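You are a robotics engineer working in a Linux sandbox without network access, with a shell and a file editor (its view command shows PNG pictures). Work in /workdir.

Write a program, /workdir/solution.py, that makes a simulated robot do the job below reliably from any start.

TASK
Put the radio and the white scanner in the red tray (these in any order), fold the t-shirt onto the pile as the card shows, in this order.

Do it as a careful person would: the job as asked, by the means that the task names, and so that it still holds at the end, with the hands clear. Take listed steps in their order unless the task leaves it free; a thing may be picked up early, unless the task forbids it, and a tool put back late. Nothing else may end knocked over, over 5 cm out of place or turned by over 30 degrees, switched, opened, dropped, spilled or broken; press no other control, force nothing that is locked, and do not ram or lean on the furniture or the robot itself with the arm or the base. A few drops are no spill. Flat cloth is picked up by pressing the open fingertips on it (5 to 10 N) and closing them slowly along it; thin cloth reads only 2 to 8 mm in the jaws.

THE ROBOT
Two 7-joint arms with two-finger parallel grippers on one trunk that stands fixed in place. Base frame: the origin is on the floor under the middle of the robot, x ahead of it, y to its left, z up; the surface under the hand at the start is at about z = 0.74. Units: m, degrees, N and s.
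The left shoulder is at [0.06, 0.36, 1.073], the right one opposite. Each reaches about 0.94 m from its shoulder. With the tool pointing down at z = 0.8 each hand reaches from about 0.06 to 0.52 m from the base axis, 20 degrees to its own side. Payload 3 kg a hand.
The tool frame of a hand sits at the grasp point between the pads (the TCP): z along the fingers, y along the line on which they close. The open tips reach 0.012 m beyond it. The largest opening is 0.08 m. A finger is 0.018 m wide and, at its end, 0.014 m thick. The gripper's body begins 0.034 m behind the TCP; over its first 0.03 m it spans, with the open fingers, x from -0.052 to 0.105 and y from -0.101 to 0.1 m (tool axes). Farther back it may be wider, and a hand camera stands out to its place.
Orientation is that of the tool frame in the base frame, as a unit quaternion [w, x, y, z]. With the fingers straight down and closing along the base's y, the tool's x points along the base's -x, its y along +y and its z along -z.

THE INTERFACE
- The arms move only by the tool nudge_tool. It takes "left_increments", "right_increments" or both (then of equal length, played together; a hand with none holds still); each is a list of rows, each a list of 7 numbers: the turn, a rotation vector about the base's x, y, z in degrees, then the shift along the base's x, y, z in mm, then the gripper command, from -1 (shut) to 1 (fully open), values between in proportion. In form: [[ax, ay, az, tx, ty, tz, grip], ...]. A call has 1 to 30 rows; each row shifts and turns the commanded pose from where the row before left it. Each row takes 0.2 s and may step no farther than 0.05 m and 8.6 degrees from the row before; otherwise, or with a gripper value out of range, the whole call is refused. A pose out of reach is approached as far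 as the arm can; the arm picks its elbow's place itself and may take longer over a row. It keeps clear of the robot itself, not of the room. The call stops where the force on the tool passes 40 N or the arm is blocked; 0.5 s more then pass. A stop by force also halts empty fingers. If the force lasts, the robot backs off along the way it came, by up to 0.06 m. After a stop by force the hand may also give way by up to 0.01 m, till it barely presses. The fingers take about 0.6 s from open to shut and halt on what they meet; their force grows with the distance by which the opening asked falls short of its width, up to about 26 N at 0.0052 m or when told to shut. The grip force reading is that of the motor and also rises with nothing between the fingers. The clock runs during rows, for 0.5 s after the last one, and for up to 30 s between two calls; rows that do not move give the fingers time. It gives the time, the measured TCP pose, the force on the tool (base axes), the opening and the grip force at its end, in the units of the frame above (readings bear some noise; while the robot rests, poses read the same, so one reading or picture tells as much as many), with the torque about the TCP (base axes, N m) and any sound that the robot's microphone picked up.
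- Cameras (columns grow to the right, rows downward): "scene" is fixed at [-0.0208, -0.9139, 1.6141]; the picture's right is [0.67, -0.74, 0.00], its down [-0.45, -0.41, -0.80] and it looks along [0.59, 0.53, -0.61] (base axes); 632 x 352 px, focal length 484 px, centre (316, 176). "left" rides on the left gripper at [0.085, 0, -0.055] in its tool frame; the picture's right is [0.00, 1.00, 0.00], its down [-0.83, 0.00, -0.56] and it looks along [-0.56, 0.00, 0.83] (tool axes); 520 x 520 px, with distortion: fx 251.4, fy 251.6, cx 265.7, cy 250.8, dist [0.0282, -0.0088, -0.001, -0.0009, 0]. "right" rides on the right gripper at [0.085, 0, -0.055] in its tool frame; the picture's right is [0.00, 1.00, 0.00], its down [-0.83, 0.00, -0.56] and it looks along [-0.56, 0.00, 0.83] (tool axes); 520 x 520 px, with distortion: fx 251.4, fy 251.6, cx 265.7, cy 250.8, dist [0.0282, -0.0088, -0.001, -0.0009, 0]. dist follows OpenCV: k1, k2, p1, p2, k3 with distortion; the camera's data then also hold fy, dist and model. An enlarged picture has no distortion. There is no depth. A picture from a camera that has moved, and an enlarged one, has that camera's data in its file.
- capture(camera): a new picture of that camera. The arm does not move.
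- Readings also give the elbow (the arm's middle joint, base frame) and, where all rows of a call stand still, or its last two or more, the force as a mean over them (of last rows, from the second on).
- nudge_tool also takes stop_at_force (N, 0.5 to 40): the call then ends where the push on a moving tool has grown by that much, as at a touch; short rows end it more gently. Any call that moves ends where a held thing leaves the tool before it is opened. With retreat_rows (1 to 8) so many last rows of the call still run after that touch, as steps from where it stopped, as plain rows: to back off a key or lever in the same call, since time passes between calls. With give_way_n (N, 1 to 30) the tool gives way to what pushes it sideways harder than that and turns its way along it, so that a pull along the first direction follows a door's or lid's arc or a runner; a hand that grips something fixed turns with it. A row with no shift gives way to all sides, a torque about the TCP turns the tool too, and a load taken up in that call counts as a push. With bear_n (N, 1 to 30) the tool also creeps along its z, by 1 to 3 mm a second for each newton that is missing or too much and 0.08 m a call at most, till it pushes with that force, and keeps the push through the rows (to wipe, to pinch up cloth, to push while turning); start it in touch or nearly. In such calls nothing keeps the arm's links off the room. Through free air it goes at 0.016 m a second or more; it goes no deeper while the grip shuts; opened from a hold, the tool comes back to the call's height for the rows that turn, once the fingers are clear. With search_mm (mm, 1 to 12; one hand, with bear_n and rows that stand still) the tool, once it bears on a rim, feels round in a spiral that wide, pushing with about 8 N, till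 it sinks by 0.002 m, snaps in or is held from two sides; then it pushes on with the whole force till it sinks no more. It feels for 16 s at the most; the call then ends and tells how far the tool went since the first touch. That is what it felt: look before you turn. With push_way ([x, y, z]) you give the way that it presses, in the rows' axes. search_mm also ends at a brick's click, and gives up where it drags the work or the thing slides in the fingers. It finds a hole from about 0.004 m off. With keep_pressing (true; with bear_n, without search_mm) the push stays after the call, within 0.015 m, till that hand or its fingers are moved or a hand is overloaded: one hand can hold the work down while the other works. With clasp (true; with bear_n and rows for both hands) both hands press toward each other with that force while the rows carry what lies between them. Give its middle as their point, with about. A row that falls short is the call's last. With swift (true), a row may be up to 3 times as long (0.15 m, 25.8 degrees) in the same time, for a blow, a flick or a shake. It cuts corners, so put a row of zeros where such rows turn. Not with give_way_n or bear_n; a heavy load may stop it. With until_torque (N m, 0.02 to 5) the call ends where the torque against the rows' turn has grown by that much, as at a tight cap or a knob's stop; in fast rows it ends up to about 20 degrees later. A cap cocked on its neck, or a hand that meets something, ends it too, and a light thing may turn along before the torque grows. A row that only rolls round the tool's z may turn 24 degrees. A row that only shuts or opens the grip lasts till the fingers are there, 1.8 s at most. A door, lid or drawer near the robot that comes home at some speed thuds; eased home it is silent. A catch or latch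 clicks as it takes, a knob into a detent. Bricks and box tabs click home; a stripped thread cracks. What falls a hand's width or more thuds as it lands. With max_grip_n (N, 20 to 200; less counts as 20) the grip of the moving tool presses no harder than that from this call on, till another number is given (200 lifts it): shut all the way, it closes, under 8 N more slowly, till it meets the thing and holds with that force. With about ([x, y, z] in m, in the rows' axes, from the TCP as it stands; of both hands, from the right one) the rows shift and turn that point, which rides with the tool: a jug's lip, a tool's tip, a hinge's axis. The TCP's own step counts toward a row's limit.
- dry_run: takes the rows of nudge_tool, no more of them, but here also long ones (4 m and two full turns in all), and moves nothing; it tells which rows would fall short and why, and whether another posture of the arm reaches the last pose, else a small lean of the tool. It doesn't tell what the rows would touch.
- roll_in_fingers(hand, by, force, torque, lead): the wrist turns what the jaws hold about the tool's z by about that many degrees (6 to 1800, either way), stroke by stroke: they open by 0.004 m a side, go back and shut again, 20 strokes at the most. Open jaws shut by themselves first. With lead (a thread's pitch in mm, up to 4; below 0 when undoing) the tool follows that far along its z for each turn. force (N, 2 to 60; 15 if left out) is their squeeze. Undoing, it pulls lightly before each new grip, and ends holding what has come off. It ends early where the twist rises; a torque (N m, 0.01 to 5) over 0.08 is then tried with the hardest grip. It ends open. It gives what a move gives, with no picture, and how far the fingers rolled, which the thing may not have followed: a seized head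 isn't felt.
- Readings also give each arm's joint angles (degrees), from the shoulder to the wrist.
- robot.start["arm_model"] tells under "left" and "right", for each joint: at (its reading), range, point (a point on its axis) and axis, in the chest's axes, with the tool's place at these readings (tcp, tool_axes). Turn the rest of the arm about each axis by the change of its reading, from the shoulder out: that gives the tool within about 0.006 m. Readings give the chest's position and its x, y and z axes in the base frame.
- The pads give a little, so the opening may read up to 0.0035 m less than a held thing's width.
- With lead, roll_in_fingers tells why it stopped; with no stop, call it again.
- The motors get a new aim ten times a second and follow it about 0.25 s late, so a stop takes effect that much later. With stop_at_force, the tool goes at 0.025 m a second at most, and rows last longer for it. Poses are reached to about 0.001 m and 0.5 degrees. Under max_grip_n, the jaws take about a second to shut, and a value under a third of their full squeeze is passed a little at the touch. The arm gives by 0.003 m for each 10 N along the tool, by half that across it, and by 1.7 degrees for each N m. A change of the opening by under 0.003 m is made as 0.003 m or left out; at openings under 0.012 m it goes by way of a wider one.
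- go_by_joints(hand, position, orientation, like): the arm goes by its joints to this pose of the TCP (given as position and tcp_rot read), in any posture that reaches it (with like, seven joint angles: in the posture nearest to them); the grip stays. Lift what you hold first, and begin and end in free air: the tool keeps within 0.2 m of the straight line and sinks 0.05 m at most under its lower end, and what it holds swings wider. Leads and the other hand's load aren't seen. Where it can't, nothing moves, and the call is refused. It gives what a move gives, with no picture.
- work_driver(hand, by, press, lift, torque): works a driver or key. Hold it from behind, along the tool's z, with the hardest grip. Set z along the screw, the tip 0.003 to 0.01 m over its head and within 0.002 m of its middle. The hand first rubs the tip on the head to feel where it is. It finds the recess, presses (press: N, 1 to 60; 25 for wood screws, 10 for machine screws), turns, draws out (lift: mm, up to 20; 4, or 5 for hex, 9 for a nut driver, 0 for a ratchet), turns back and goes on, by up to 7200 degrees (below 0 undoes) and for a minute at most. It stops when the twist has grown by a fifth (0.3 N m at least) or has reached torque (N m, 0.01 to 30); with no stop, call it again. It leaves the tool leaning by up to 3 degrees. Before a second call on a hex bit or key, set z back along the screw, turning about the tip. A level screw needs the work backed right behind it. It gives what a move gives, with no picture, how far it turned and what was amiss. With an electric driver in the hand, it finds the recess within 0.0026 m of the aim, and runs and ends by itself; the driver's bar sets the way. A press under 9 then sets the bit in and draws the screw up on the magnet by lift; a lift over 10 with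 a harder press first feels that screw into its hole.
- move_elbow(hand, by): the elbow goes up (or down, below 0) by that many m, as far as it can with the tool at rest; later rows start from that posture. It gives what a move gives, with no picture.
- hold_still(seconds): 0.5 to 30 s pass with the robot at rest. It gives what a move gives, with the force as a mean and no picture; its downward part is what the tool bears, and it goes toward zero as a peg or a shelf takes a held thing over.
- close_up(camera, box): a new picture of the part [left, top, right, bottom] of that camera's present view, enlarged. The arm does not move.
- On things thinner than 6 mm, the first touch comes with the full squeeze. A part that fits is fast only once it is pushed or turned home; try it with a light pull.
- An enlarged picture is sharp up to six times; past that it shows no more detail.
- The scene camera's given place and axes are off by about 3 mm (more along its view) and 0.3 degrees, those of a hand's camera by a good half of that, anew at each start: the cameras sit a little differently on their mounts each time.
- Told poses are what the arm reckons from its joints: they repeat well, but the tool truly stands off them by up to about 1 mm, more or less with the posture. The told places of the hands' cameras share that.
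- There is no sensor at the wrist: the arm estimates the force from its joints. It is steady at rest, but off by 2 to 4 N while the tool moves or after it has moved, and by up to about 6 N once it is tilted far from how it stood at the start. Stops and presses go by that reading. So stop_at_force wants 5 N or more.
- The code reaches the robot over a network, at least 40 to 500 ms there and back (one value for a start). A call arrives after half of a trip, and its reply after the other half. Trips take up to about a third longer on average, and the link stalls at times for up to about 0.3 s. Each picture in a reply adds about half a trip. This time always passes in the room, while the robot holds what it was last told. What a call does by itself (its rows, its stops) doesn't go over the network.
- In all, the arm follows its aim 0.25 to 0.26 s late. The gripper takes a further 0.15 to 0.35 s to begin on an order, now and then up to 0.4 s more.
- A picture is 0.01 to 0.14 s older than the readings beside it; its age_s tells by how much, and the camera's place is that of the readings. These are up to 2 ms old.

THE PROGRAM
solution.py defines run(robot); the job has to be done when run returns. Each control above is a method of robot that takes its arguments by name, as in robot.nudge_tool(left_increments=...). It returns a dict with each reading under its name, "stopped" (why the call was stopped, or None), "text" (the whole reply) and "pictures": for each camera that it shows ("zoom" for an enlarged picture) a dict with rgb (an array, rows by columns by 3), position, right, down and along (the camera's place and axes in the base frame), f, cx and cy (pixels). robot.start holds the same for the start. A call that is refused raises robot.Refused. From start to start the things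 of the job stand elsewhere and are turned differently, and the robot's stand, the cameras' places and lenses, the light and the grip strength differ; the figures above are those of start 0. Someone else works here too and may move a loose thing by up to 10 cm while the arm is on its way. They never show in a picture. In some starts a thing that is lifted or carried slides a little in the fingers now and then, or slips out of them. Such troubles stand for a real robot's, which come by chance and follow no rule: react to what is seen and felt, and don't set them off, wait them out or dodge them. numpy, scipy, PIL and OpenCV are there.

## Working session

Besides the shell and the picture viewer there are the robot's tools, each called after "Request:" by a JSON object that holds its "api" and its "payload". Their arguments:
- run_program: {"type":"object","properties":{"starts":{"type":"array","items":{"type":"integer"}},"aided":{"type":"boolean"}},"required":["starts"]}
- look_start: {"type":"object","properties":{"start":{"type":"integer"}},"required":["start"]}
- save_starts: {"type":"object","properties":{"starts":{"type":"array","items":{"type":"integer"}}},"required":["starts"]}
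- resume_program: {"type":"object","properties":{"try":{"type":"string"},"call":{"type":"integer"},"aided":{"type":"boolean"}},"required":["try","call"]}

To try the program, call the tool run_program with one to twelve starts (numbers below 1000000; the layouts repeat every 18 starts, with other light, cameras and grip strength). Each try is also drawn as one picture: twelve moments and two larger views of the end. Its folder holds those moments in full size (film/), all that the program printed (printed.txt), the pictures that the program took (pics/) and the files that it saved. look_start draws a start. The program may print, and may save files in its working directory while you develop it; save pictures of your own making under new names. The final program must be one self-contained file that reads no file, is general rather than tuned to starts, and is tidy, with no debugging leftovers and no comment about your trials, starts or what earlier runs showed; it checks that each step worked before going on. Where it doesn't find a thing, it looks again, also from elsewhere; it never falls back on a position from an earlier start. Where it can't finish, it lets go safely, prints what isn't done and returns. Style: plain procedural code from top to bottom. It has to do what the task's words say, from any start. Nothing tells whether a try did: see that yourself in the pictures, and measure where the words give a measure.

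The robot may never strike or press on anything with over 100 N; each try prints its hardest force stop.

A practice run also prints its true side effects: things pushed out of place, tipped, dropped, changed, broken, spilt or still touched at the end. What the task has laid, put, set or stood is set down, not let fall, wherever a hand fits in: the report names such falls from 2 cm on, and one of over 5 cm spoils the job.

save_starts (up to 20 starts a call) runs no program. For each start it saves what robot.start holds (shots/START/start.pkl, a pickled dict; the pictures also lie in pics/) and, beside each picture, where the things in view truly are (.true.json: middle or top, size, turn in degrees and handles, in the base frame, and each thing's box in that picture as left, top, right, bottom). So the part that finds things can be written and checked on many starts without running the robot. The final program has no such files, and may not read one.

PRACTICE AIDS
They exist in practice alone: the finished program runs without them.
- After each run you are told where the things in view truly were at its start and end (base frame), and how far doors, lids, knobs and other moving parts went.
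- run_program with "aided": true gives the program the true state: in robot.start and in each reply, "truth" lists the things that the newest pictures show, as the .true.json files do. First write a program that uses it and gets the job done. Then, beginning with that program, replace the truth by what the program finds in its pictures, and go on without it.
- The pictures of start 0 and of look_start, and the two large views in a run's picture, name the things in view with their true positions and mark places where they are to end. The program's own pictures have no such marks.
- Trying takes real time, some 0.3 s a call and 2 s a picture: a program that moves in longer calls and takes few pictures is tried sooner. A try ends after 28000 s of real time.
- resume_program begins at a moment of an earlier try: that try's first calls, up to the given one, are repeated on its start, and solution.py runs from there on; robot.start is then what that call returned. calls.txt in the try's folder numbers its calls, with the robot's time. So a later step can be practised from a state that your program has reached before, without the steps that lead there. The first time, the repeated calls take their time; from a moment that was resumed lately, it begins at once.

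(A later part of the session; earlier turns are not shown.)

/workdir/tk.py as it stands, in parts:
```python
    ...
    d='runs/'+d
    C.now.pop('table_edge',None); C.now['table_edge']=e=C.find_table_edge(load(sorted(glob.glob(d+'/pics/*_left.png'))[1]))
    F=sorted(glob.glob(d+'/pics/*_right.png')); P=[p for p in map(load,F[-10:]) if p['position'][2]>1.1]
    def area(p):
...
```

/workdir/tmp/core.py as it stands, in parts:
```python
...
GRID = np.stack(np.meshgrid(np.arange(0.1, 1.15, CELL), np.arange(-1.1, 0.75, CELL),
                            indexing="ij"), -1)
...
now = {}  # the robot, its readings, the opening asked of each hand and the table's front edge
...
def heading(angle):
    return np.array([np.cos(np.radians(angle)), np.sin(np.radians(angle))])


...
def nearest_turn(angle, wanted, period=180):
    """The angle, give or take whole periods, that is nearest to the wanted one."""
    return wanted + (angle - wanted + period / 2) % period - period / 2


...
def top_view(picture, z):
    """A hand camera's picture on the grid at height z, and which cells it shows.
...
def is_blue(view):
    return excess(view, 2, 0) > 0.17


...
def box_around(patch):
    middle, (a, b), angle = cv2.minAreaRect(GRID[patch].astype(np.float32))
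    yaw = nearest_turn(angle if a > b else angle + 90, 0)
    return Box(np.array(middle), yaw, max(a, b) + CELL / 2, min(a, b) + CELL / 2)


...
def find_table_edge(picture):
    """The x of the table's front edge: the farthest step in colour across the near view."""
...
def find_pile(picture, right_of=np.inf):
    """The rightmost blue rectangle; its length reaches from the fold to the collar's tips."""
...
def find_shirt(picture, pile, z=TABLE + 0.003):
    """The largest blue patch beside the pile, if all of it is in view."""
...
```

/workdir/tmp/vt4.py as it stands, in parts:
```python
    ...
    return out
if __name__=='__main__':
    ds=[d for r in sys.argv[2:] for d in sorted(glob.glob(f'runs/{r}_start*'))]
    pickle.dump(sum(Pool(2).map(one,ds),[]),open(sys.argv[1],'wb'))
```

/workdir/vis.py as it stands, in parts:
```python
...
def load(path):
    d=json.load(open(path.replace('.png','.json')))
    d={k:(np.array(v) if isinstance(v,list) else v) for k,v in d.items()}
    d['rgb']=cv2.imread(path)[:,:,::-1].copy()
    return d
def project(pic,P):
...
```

View /workdir/tmp/fin.png

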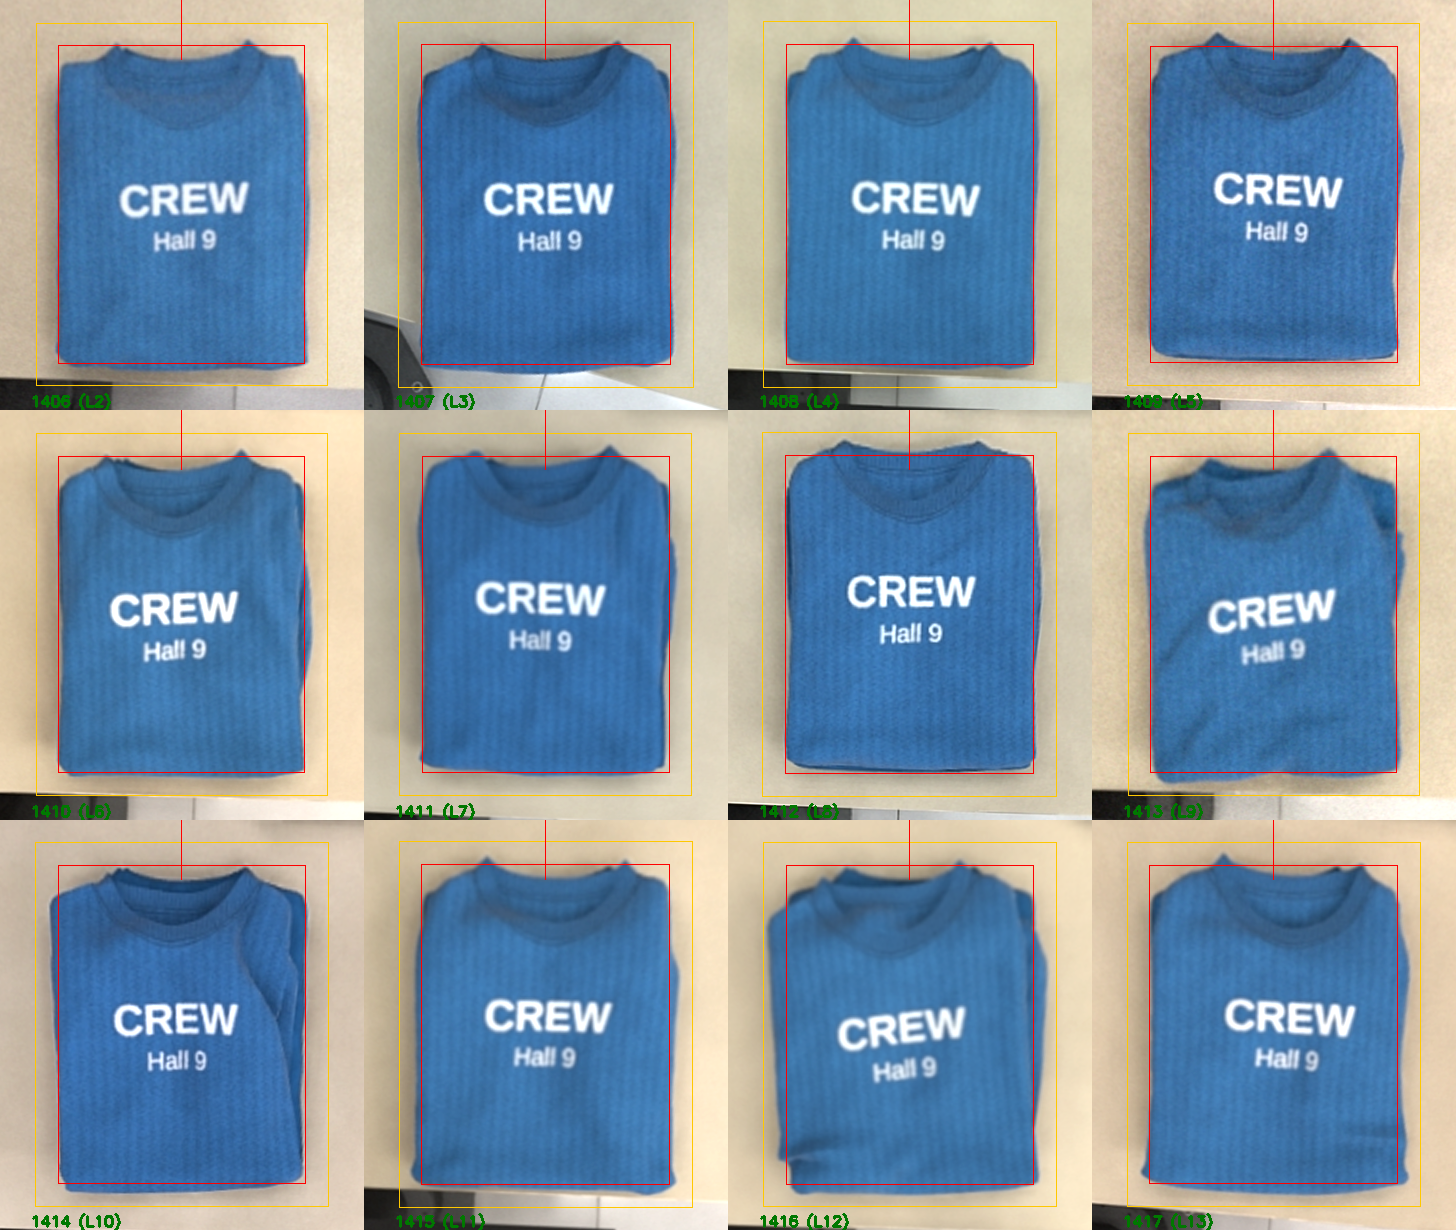

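```bash
cd /workdir && python3 tk.py tmp/a.png 048_start1413 048_start1416 048_start1414 048_start1408 039_start1052
```

```text
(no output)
```

View /workdir/tmp/a.png

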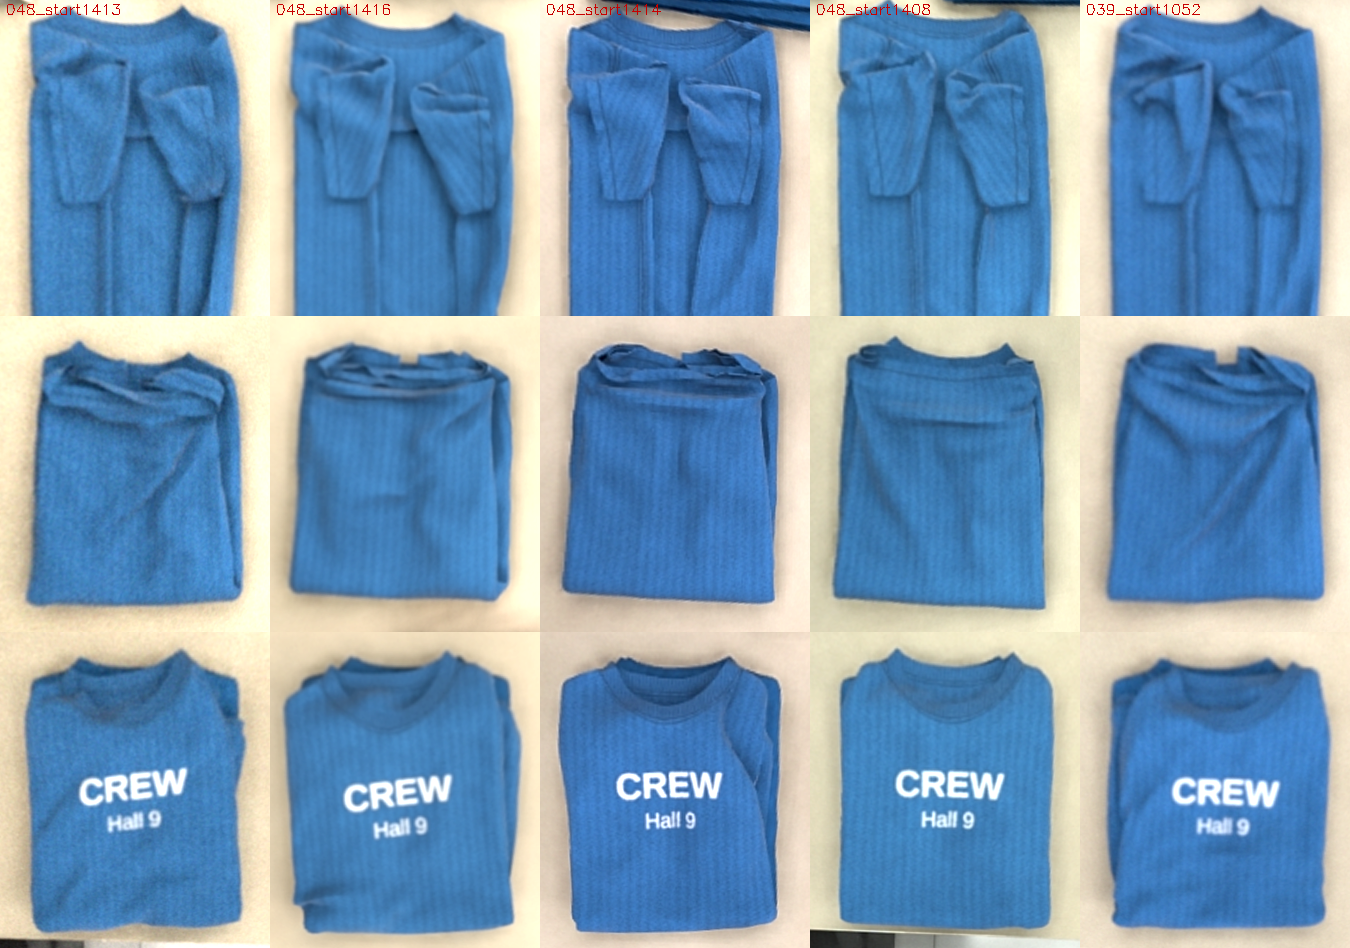

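```bash
cd /workdir; cat runs/048_start1413/calls.txt | cut -c1-170 | tail -75
```

```text
45 70.7 s nudge_tool
46 75.1 s nudge_tool
47 77.3 s nudge_tool
48 78.2 s nudge_tool
49 81.0 s nudge_tool
50 86.8 s nudge_tool
51 93.3 s nudge_tool
52 95.2 s nudge_tool
53 96.4 s nudge_tool
54 98.1 s nudge_tool
55 100.4 s go_by_joints
56 103.6 s go_by_joints
57 103.7 s capture
58 107.5 s nudge_tool
59 110.9 s nudge_tool
60 111.9 s nudge_tool
61 117.5 s nudge_tool
62 121.2 s nudge_tool
63 122.3 s nudge_tool
64 124.1 s nudge_tool
65 126.4 s go_by_joints
66 131.1 s go_by_joints
67 131.2 s capture
68 136.7 s nudge_tool
69 138.6 s nudge_tool
70 139.7 s nudge_tool
71 145.3 s nudge_tool
72 148.0 s nudge_tool
73 149.7 s nudge_tool
74 150.7 s nudge_tool
75 156.2 s nudge_tool
76 162.9 s nudge_tool
77 164.0 s nudge_tool
78 165.2 s nudge_tool
79 167.4 s nudge_tool
80 168.1 s nudge_tool
81 169.9 s nudge_tool
82 173.6 s go_by_joints
83 178.6 s go_by_joints
84 178.6 s capture
85 181.1 s go_by_joints
86 181.1 s capture
87 185.2 s nudge_tool
88 187.4 s nudge_tool
89 199.1 s nudge_tool
90 199.8 s nudge_tool
91 201.4 s nudge_tool
92 204.8 s go_by_joints
93 204.8 s capture
94 208.2 s nudge_tool
95 209.6 s nudge_tool
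96 210.6 s nudge_tool
97 212.4 s nudge_tool
98 215.5 s nudge_tool
99 217.2 s nudge_tool
100 218.4 s nudge_tool
101 223.9 s nudge_tool
102 231.3 s nudge_tool
103 236.4 s nudge_tool
104 237.6 s nudge_tool
105 239.7 s nudge_tool
106 242.6 s go_by_joints
107 245.3 s go_by_joints
108 245.3 s capture
109 246.2 s nudge_tool
110 246.9 s nudge_tool
111 247.7 s nudge_tool
112 248.5 s nudge_tool
113 252.4 s nudge_tool
114 254.7 s nudge_tool
115 266.3 s nudge_tool
116 267.0 s nudge_tool
117 268.7 s nudge_tool
118 271.6 s go_by_joints
119 271.7 s capture
```

```bash
cd /workdir && cat vis.py && cat mkcore.sh mk.sh && cat src/z_dev.py && cat hemc.py | head -40
```

```text
import cv2, json, numpy as np
def load(path):
    d=json.load(open(path.replace('.png','.json')))
    d={k:(np.array(v) if isinstance(v,list) else v) for k,v in d.items()}
    d['rgb']=cv2.imread(path)[:,:,::-1].copy()
    return d
def project(pic,P):
    d=np.asarray(P,float)-pic['position']
    z=d@pic['along']; x=d@pic['right']/z; y=d@pic['down']/z
    if pic.get('dist') is not None:
        k1,k2,p1,p2,k3=pic['dist']; r2=np.minimum(x*x+y*y,2.5); g=1+k1*r2+k2*r2**2+k3*r2**3
        x,y=x*g+2*p1*x*y+p2*(r2+2*x*x), y*g+p1*(r2+2*y*y)+2*p2*x*y
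    u=pic['f']*x+pic['cx']; v=pic.get('fy',pic['f'])*y+pic['cy']
    u=np.where(z>0.01,u,-1e4)
    return np.stack([u,v],-1)
def ortho(pic,z=0.742,x0=0.1,x1=1.1,y0=-0.9,y1=0.7,res=0.0015,grid=True):
    xs=np.arange(x1,x0,-res); ys=np.arange(y1,y0,-res)
    X,Y=np.meshgrid(xs,ys,indexing='ij')
    uv=project(pic,np.stack([X,Y,np.full_like(X,z)],-1)).astype(np.float32)
    im=cv2.remap(pic['rgb'][:,:,::-1],uv[...,0],uv[...,1],cv2.INTER_CUBIC)
    if grid:
        ov=im.copy()
        for x in np.arange(np.ceil(x0*10)/10,x1,0.1):
            r=int(round((x1-x)/res)); cv2.line(ov,(0,r),(im.shape[1],r),(0,255,255),1); cv2.putText(im,'%.1f'%x,(2,r-2),0,0.4,(0,0,255),1)
        for y in np.arange(np.ceil(y0*10)/10,y1,0.1):
            c=int(round((y1-y)/res)); cv2.line(ov,(c,0),(c,im.shape[0]),(0,255,255),1); cv2.putText(im,'%.1f'%y,(c+2,12),0,0.4,(0,0,255),1)
        im=cv2.addWeighted(im,0.75,ov,0.25,0)
    return im
cd /workdir; cat src/a_head.py src/b_see.py src/c_move.py src/d_job.py > tmp/core.py
#!/bin/sh
# mk.sh [extra.py ...]: dev build;  mk.sh final: the real program
cd /workdir
if [ "$1" = final ]; then cat src/a_head.py src/b_see.py src/c_move.py src/d_job.py > solution.py
else cat src/a_head.py src/b_see.py src/c_move.py src/d_job.py src/z_dev.py "$@" > solution.py; fi
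python3 -m pyflakes solution.py 2>/dev/null || python3 -m py_compile solution.py


# ======== development tail (not part of the final program)
import os as _os, sys as _sys, time as _time, json as _json
K = int(_os.getcwd().split('start')[-1].split('_')[0])
_t0 = _time.time()
def note(*a): print(*a, file=open('log.txt', 'a'))
def _fmt(v):
    if isinstance(v, np.ndarray): return str(np.round(v, 4).tolist()) if v.size < 8 else 'arr%s' % (v.shape,)
    if isinstance(v, (tuple, list)): return '(' + ' '.join(_fmt(x) for x in v) + ')'
    if isinstance(v, (float, np.floating)): return '%.4f' % v
    return 'pic' if isinstance(v, dict) else type(v).__name__ if isinstance(v, Rotation) else str(v)
def _where():
    f = _sys._getframe(2); names = []
    while f:
        n = f.f_code.co_name
        if n not in ('play', 'move', 'call', 'w', 'run', '_run', 'fold_shirt') and not n.startswith('<') and f.f_globals is globals(): names.append('%s:%d' % (n[:12], f.f_lineno))
        f = f.f_back
    return '/'.join(names[::-1][:1] + names[:1][:len(names) - 1])
class _Spy:
    def __init__(s, robot): s.robot = robot; s.start = robot.start; s.Refused = robot.Refused; s.n = 0
    def __getattr__(s, name):
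        def call(**kw):
            try: r = getattr(s.robot, name)(**kw)
            except s.Refused as e:
                note('   REFUSED', _where(), name, str(e)[:200]); raise
            s.n += 1
            if name == 'capture':
                note('%3d %-28s PIC %s' % (s.n, _where(), kw['camera']))
                for t in r.get('truth', []): open('truth.txt', 'a').write(_json.dumps([s.n, t]) + '\n')
            elif name != 'dry_run':
                note('%3d %-28s t=%.0f/%.0f' % (s.n, _where(), r['clock'], _time.time() - _t0), *['%s %s F%s o%.4f' % (h[0], np.round(r[h + '_position'], 3), r[h + '_wrist_force'], r[h + '_opening']) for h in SHOULDER if h + '_increments' in kw or kw.get('hand') == h], 'STOP ' + r['stopped'][:160] if r['stopped'] else '')
                if 'out of reach' in r['text']: note('   SHORT', ' | '.join(l.replace('hand out of reach, approached as far as the arm can', '') for l in r['text'].split('\n') if 'out of reach' in l)[:300], r['left_joint angles'], r['right_joint angles'])
            return r
        return call
def _watch(name):
    f = globals()[name]
    def w(*a, **k):
        v = f(*a, **k); note('      %s%s -> %s' % (name, _fmt([x for x in a if isinstance(x, (str, int, float, Box))]), _fmt(v))); return v
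    globals()[name] = w
for _n in 'find_table_edge find_tray find_thing find_pile corner unmoved sides_of take_sleeve_and_hem spread_and_fold_far_side fold_near_side fold_hem_up place_beside side_bulge tuck_in'.split(): _watch(_n)
_run = run
def run(robot):
    spy = _Spy(robot)
    _json.dump(robot.start.get('truth'), open('truth0.json', 'w'))
    if 'vary' in globals(): vary(K)
    globals().get('main', _run)(spy)
    if 'truth' in robot.start and 'home' in now: side_view(now['home'])
    spy.capture(camera='scene')
def side_view(home):
    go('right', to(home.middle + [-0.02, 0.27], 0.86, facing(-90, 45, -90)))
    capture('right')
_fp = find_pile
def find_pile(*a):
    v = _fp(*a)
    if v is not None: now.setdefault('home', v)
    return v
V = dict(hs=0.03, hi=0.015, ho=0.045, fs=0.02, fi=0.013, fo=0.042)
import sys,glob,json,re,numpy as np
# hem corners and sleeve tips across the shirt (mm, + = far/right side) at each look
for d in sorted(glob.glob(f'runs/{sys.argv[1]}_start*')):
    L=[l for l in open(d+'/log.txt') if ' PIC ' in l]
    T={n:t for n,t in map(json.loads,open(d+'/truth.txt')) if t['name']=='blue t-shirt'}
    out=d[-3:]
    for tag,nth in (('fold_hem_up',0),('look_at_shir',-1),('tuck_in',0),('tuck_in',-1)):
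        c=[int(l.split()[0]) for l in L if tag in l]
        if not c or c[nth] not in T: continue
        t=T[c[nth]]; C=np.array(t['corners'])[:,:2]; O=np.array(t['own_corners']); nk=np.array(t['neck'][:2])
        far=C[np.argsort(-np.linalg.norm(C-nk,axis=1))[:2]].mean(0); u=(nk-far)/np.linalg.norm(nk-far); v=np.array([-u[1],u[0]])*(1 if 'tuck' not in tag else -1)
        out+=' | '+' '.join('%4.0f'%x for x in (O[:,:2]-far)@v*1000)+(' u%3.0f %3.0f n%3.0f'%(*((O[:2,:2]-far)@u*1000),np.linalg.norm(nk-far)*1000) if tag!='fold_hem_up' and nth==(0 if 'tuck' in tag else -1) else '')
    print(out)
```

```bash
cd /workdir && cat > allst.py <<'EOF'
import sys,glob,pickle,os
sys.path.insert(0,'tmp'); import core as C
from vis import *
# allst.py runs... : cache stage images + metrics in tmp/cache/<dir>.pkl
os.makedirs('tmp/cache',exist_ok=True); res=0.0013
def crop(p,mid,yaw,z,hu=.205,hw=.175):
    a,b=C.heading(yaw),C.heading(yaw+90)
    U,W=np.meshgrid(np.arange(hu,-hu,-res),np.arange(hw,-hw,-res),indexing='ij'); XY=mid+U[...,None]*a+W[...,None]*b
    uv=project(p,np.dstack([XY,np.full(U.shape,z)])).astype(np.float32)
    im=cv2.remap(p['rgb'][:,:,::-1],uv[...,0],uv[...,1],cv2.INTER_CUBIC).astype(np.float32)
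    h,w=U.shape
    return (im*185/np.median(im[int(h*.63):int(h*.82),int(w*.3):int(w*.7),0])).clip(0,255).astype(np.uint8)
def one(d):
    out='tmp/cache/'+d[5:]+'.pkl'
    if os.path.exists(out): return
    try:
        C.now.pop('table_edge',None); C.now['table_edge']=e=C.find_table_edge(load(sorted(glob.glob(d+'/pics/*_left.png'))[1]))
        F=sorted(glob.glob(d+'/pics/*_right.png')); P=[p for p in map(load,F[-12:]) if p['position'][2]>1.1]
        def area(p):
            v,s=C.top_view(p,0.76); return (C.is_blue(v)&s&(C.GRID[...,0]<e+0.62)&(C.GRID[...,0]>e-0.05)&(C.GRID[...,1]<0.2)).sum()*4e-6
        i=max(j for j,p in enumerate(P) if area(p)>0.14); home=C.find_pile(P[i-1])
        pile=C.find_pile(P[i]) or C.find_pile(P[i],C.GRID[C.find_shirt(P[i-2],home,0.75)][:,1].min()-0.012)
        b=[C.box_around(C.find_shirt(P[i-k],home)) for k in (4,3,2)]
        R=dict(e=e,pile=tuple(pile),home=tuple(home),boxes=[tuple(x) for x in b],tucks=len(P)-3-i)
        R['far']=crop(P[i-4],b[0].middle,-90,.745,.39,.27); R['strip']=crop(P[i-3],b[1].middle,-90,.745,.37)
        R['packet']=crop(P[i-2],b[2].middle,-90,.75); R['turned']=crop(P[i+1],pile.middle,pile.yaw,.787); R['final']=f=crop(P[-2],pile.middle,pile.yaw,.787)
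        m=(f[...,2].astype(float)/np.maximum(f[...,0],1)>0.72); m[:90]=0; m[165:]=0; m[:,:65]=0; m[:,-65:]=0
        yy,xx=np.nonzero(m); mid=np.median(yy); k=np.abs(yy-mid)<22
        (cx,cy),(w,h),ang=cv2.minAreaRect(np.c_[xx[k],yy[k]].astype(np.float32))
        ang=C.nearest_turn(ang,0,90)
        R['text']=((.205-cy*res)*1000,(.175-cx*res)*1000,-ang)
        pickle.dump(R,open(out,'wb'))
    except Exception as x: print(d,'ERR',repr(x))
if __name__=='__main__':
    from multiprocessing import Pool
    D=[d for r in sys.argv[1:] for d in sorted(glob.glob(f'runs/{r}_start*'))]
    with Pool(4) as p: p.map(one,D)
    for d in D:
        f='tmp/cache/'+d[5:]+'.pkl'
        if os.path.exists(f):
            R=pickle.load(open(f,'rb')); print(d[5:],'L%-2d'%(int(d.split('start')[1])%18),'e %.3f'%R['e'],'text u,w,ang',np.round(R['text'],1).tolist(),'tucks',R['tucks'],'strip %.3f x %.3f'%R['boxes'][1][2:],'packet %.3f x %.3f'%R['boxes'][2][2:],'pile yaw %.0f x %.2f'%(R['pile'][1],R['pile'][0][0]))
EOF
nproc; python3 allst.py 037 038 039 041 048
```

```text
2
runs/038_start1025 ERR AttributeError("'NoneType' object has no attribute 'middle'")
runs/041_start1208 ERR IndexError('list index out of range')
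runs/038_start1021 ERR AttributeError("'NoneType' object has no attribute 'middle'")
037_start1008 L0  e 0.271 text u,w,ang [9.9, 8.5, 1.5] tucks 1 strip 0.676 x 0.275 packet 0.359 x 0.281 pile yaw 2 x 0.50
037_start1009 L1  e 0.274 text u,w,ang [6.8, 6.6, -0.0] tucks 0 strip 0.658 x 0.278 packet 0.328 x 0.285 pile yaw 2 x 0.51
037_start1010 L2  e 0.218 text u,w,ang [7.4, -16.8, -0.0] tucks 0 strip 0.674 x 0.281 packet 0.345 x 0.281 pile yaw 2 x 0.43
037_start1011 L3  e 0.416 text u,w,ang [7.1, 1.9, 2.1] tucks 0 strip 0.673 x 0.287 packet 0.357 x 0.289 pile yaw 18 x 0.59
037_start1012 L4  e 0.221 text u,w,ang [7.4, -6.3, -0.0] tucks 0 strip 0.659 x 0.271 packet 0.337 x 0.277 pile yaw 2 x 0.42
037_start1013 L5  e 0.269 text u,w,ang [6.8, 0.2, -0.0] tucks 0 strip 0.675 x 0.275 packet 0.342 x 0.283 pile yaw 2 x 0.51
037_start1014 L6  e 0.222 text u,w,ang [9.6, 4.6, 0.9] tucks 1 strip 0.671 x 0.273 packet 0.355 x 0.278 pile yaw 2 x 0.44
037_start1015 L7  e 0.272 text u,w,ang [11.6, -9.2, -2.5] tucks 0 strip 0.675 x 0.279 packet 0.354 x 0.281 pile yaw 1 x 0.51
037_start1016 L8  e 0.273 text u,w,ang [10.2, -5.5, -1.1] tucks 0 strip 0.665 x 0.275 packet 0.327 x 0.277 pile yaw 2 x 0.50
037_start1017 L9  e 0.222 text u,w,ang [10.6, 4.0, -0.0] tucks 0 strip 0.663 x 0.279 packet 0.340 x 0.285 pile yaw 2 x 0.43
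037_start1018 L10 e 0.271 text u,w,ang [13.3, 14.9, 2.2] tucks 1 strip 0.671 x 0.283 packet 0.347 x 0.284 pile yaw 2 x 0.51
037_start1019 L11 e 0.221 text u,w,ang [4.8, 9.9, -0.0] tucks 1 strip 0.675 x 0.279 packet 0.347 x 0.284 pile yaw 2 x 0.42
038_start1020 L12 e 0.222 text u,w,ang [1.5, -7.0, -0.0] tucks 0 strip 0.671 x 0.277 packet 0.329 x 0.281 pile yaw 1 x 0.46
038_start1022 L14 e 0.225 text u,w,ang [17.2, -15.7, -2.7] tucks 0 strip 0.660 x 0.282 packet 0.359 x 0.290 pile yaw 2 x 0.45
038_start1023 L15 e 0.272 text u,w,ang [15.2, 7.9, -0.0] tucks 0 strip 0.677 x 0.277 packet 0.331 x 0.276 pile yaw 2 x 0.50
038_start1024 L16 e 0.218 text u,w,ang [10.2, -12.0, -1.2] tucks 0 strip 0.669 x 0.287 packet 0.334 x 0.291 pile yaw 2 x 0.45
038_start1026 L0  e 0.272 text u,w,ang [20.6, 0.6, 2.1] tucks 0 strip 0.663 x 0.279 packet 0.328 x 0.284 pile yaw 2 x 0.50
038_start1029 L3  e 0.421 text u,w,ang [12.6, -11.4, -0.7] tucks 0 strip 0.675 x 0.287 packet 0.325 x 0.282 pile yaw 14 x 0.59
038_start1030 L4  e 0.225 text u,w,ang [8.0, -4.4, -0.0] tucks 0 strip 0.664 x 0.274 packet 0.348 x 0.278 pile yaw 2 x 0.42
038_start1032 L6  e 0.220 text u,w,ang [8.0, 10.6, -0.0] tucks 0 strip 0.679 x 0.275 packet 0.340 x 0.283 pile yaw 2 x 0.44
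038_start1036 L10 e 0.266 text u,w,ang [6.1, -4.4, -0.0] tucks 0 strip 0.669 x 0.279 packet 0.332 x 0.285 pile yaw 2 x 0.51
038_start1037 L11 e 0.222 text u,w,ang [15.2, 15.8, -0.0] tucks 0 strip 0.685 x 0.283 packet 0.357 x 0.281 pile yaw 2 x 0.42
039_start1038 L12 e 0.219 text u,w,ang [8.0, -8.3, -0.0] tucks 1 strip 0.667 x 0.280 packet 0.332 x 0.282 pile yaw 2 x 0.46
039_start1039 L13 e 0.321 text u,w,ang [16.3, 6.4, 2.5] tucks 0 strip 0.686 x 0.277 packet 0.346 x 0.278 pile yaw 5 x 0.55
039_start1040 L14 e 0.218 text u,w,ang [2.8, 7.3, -0.0] tucks 0 strip 0.657 x 0.274 packet 0.338 x 0.280 pile yaw 2 x 0.45
039_start1042 L16 e 0.221 text u,w,ang [12.9, 4.6, 0.7] tucks 0 strip 0.677 x 0.279 packet 0.345 x 0.287 pile yaw 2 x 0.46
039_start1043 L17 e 0.322 text u,w,ang [7.4, -8.9, -0.0] tucks 0 strip 0.685 x 0.287 packet 0.337 x 0.284 pile yaw 4 x 0.53
039_start1045 L1  e 0.270 text u,w,ang [16.9, -0.6, 0.7] tucks 0 strip 0.653 x 0.276 packet 0.337 x 0.276 pile yaw 2 x 0.51
039_start1046 L2  e 0.222 text u,w,ang [15.2, -5.7, -0.0] tucks 0 strip 0.665 x 0.273 packet 0.345 x 0.277 pile yaw 1 x 0.43
039_start1047 L3  e 0.419 text u,w,ang [9.3, -24.5, -0.0] tucks 0 strip 0.682 x 0.278 packet 0.351 x 0.279 pile yaw 18 x 0.59
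039_start1049 L5  e 0.269 text u,w,ang [16.3, -7.5, -1.3] tucks 0 strip 0.679 x 0.275 packet 0.340 x 0.274 pile yaw 2 x 0.51
039_start1051 L7  e 0.273 text u,w,ang [17.2, 0.9, -0.7] tucks 0 strip 0.667 x 0.277 packet 0.336 x 0.281 pile yaw 2 x 0.51
039_start1052 L8  e 0.266 text u,w,ang [3.5, -14.1, -0.0] tucks 0 strip 0.671 x 0.275 packet 0.337 x 0.283 pile yaw 2 x 0.50
039_start1053 L9  e 0.214 text u,w,ang [6.1, -6.3, -0.0] tucks 0 strip 0.667 x 0.278 packet 0.341 x 0.279 pile yaw 2 x 0.43
041_start1206 L0  e 0.272 text u,w,ang [8.7, 5.2, 1.2] tucks 0 strip 0.666 x 0.278 packet 0.331 x 0.281 pile yaw 2 x 0.49
041_start1209 L3  e 0.419 text u,w,ang [10.4, 2.6, 1.2] tucks 0 strip 0.675 x 0.283 packet 0.340 x 0.285 pile yaw 16 x 0.60
041_start1210 L4  e 0.219 text u,w,ang [6.8, 0.8, -0.0] tucks 0 strip 0.654 x 0.285 packet 0.333 x 0.288 pile yaw 2 x 0.42
041_start1212 L6  e 0.220 text u,w,ang [2.2, 8.6, -0.0] tucks 0 strip 0.669 x 0.271 packet 0.333 x 0.281 pile yaw 2 x 0.44
041_start1214 L8  e 0.272 text u,w,ang [18.6, 10.4, 1.3] tucks 0 strip 0.665 x 0.273 packet 0.327 x 0.279 pile yaw 2 x 0.50
041_start1216 L10 e 0.272 text u,w,ang [19.1, -9.4, -2.0] tucks 0 strip 0.673 x 0.275 packet 0.331 x 0.276 pile yaw 2 x 0.52
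041_start1217 L11 e 0.219 text u,w,ang [11.9, -1.2, -0.0] tucks 0 strip 0.669 x 0.281 packet 0.351 x 0.283 pile yaw 2 x 0.42
041_start1218 L12 e 0.218 text u,w,ang [10.1, -10.8, -0.8] tucks 0 strip 0.665 x 0.281 packet 0.330 x 0.285 pile yaw 2 x 0.46
041_start1220 L14 e 0.221 text u,w,ang [6.8, 1.5, -0.0] tucks 0 strip 0.655 x 0.276 packet 0.338 x 0.278 pile yaw 2 x 0.45
041_start1221 L15 e 0.271 text u,w,ang [14.9, -3.6, -1.3] tucks 0 strip 0.663 x 0.277 packet 0.341 x 0.276 pile yaw 2 x 0.50
041_start1222 L16 e 0.221 text u,w,ang [25.8, -2.5, 0.8] tucks 0 strip 0.672 x 0.282 packet 0.354 x 0.284 pile yaw 2 x 0.46
048_start1406 L2  e 0.222 text u,w,ang [8.1, -1.8, -0.0] tucks 0 strip 0.675 x 0.279 packet 0.343 x 0.281 pile yaw 2 x 0.43
048_start1407 L3  e 0.420 text u,w,ang [7.4, -2.4, -0.0] tucks 0 strip 0.691 x 0.298 packet 0.340 x 0.289 pile yaw 16 x 0.59
048_start1408 L4  e 0.222 text u,w,ang [8.7, -6.3, -0.0] tucks 0 strip 0.658 x 0.275 packet 0.344 x 0.278 pile yaw 2 x 0.42
048_start1409 L5  e 0.270 text u,w,ang [16.2, -4.2, -2.0] tucks 0 strip 0.669 x 0.275 packet 0.333 x 0.273 pile yaw 2 x 0.51
048_start1410 L6  e 0.215 text u,w,ang [7.4, 9.1, 1.2] tucks 1 strip 0.663 x 0.273 packet 0.336 x 0.274 pile yaw 2 x 0.44
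048_start1411 L7  e 0.272 text u,w,ang [18.0, 6.2, -1.3] tucks 0 strip 0.667 x 0.271 packet 0.334 x 0.272 pile yaw 2 x 0.51
048_start1412 L8  e 0.268 text u,w,ang [25.6, -1.2, -0.0] tucks 0 strip 0.675 x 0.278 packet 0.342 x 0.281 pile yaw 2 x 0.50
048_start1413 L9  e 0.219 text u,w,ang [6.1, 2.5, 4.4] tucks 0 strip 0.667 x 0.273 packet 0.343 x 0.281 pile yaw 2 x 0.43
048_start1414 L10 e 0.269 text u,w,ang [7.4, 6.7, -0.0] tucks 1 strip 0.667 x 0.275 packet 0.330 x 0.278 pile yaw 2 x 0.52
048_start1415 L11 e 0.223 text u,w,ang [10.0, -1.7, -0.7] tucks 0 strip 0.661 x 0.289 packet 0.348 x 0.299 pile yaw 2 x 0.42
048_start1416 L12 e 0.218 text u,w,ang [5.5, 9.9, -0.0] tucks 0 strip 0.668 x 0.288 packet 0.329 x 0.285 pile yaw 2 x 0.46
048_start1417 L13 e 0.317 text u,w,ang [8.7, -17.1, -2.7] tucks 0 strip 0.667 x 0.293 packet 0.343 x 0.296 pile yaw 5 x 0.54
```

```bash
cd /workdir && cat > cs.py <<'EOF'
import sys,glob,pickle,cv2,numpy as np
# cs.py out keys(comma) cols scale globs...
out,keys,cols,sc=sys.argv[1],sys.argv[2].split(','),int(sys.argv[3]),float(sys.argv[4]); ims=[]
for g in sys.argv[5:]:
    for f in sorted(glob.glob('tmp/cache/*'+g+'*.pkl')):
        R=pickle.load(open(f,'rb')); P=[]
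        for k in keys:
            im=R[k].copy()
            if k in('final','turned'):
                h,w=im.shape[:2]; a,b=R['pile'][2]/2/.0013,R['pile'][3]/2/.0013
                cv2.rectangle(im,(int(w/2-b),int(h/2-a)),(int(w/2+b),int(h/2+a)),(0,0,255),1)
            P.append(im)
        W=max(p.shape[1] for p in P)
        im=cv2.resize(np.vstack([np.pad(p,((0,0),(0,W-p.shape[1]),(0,0))) for p in P]),None,fx=sc,fy=sc,interpolation=cv2.INTER_AREA)
        n=f.split('start')[1][:-4]
        cv2.putText(im,'%s L%d'%(n,int(n.split('_')[0])%18),(3,12),0,0.45,(0,0,200),1); ims.append(im)
rows=[np.hstack(ims[i:i+cols]) for i in range(0,len(ims),cols)]
W=max(r.shape[1] for r in rows)
cv2.imwrite(out,np.vstack([np.pad(r,((0,0),(0,W-r.shape[1]),(0,0))) for r in rows]))
EOF
python3 cs.py tmp/a.png packet,final 8 0.68 037_ 048_; python3 cs.py tmp/b.png packet,final 8 0.68 039_ 041_
```

```text
(no output)
```

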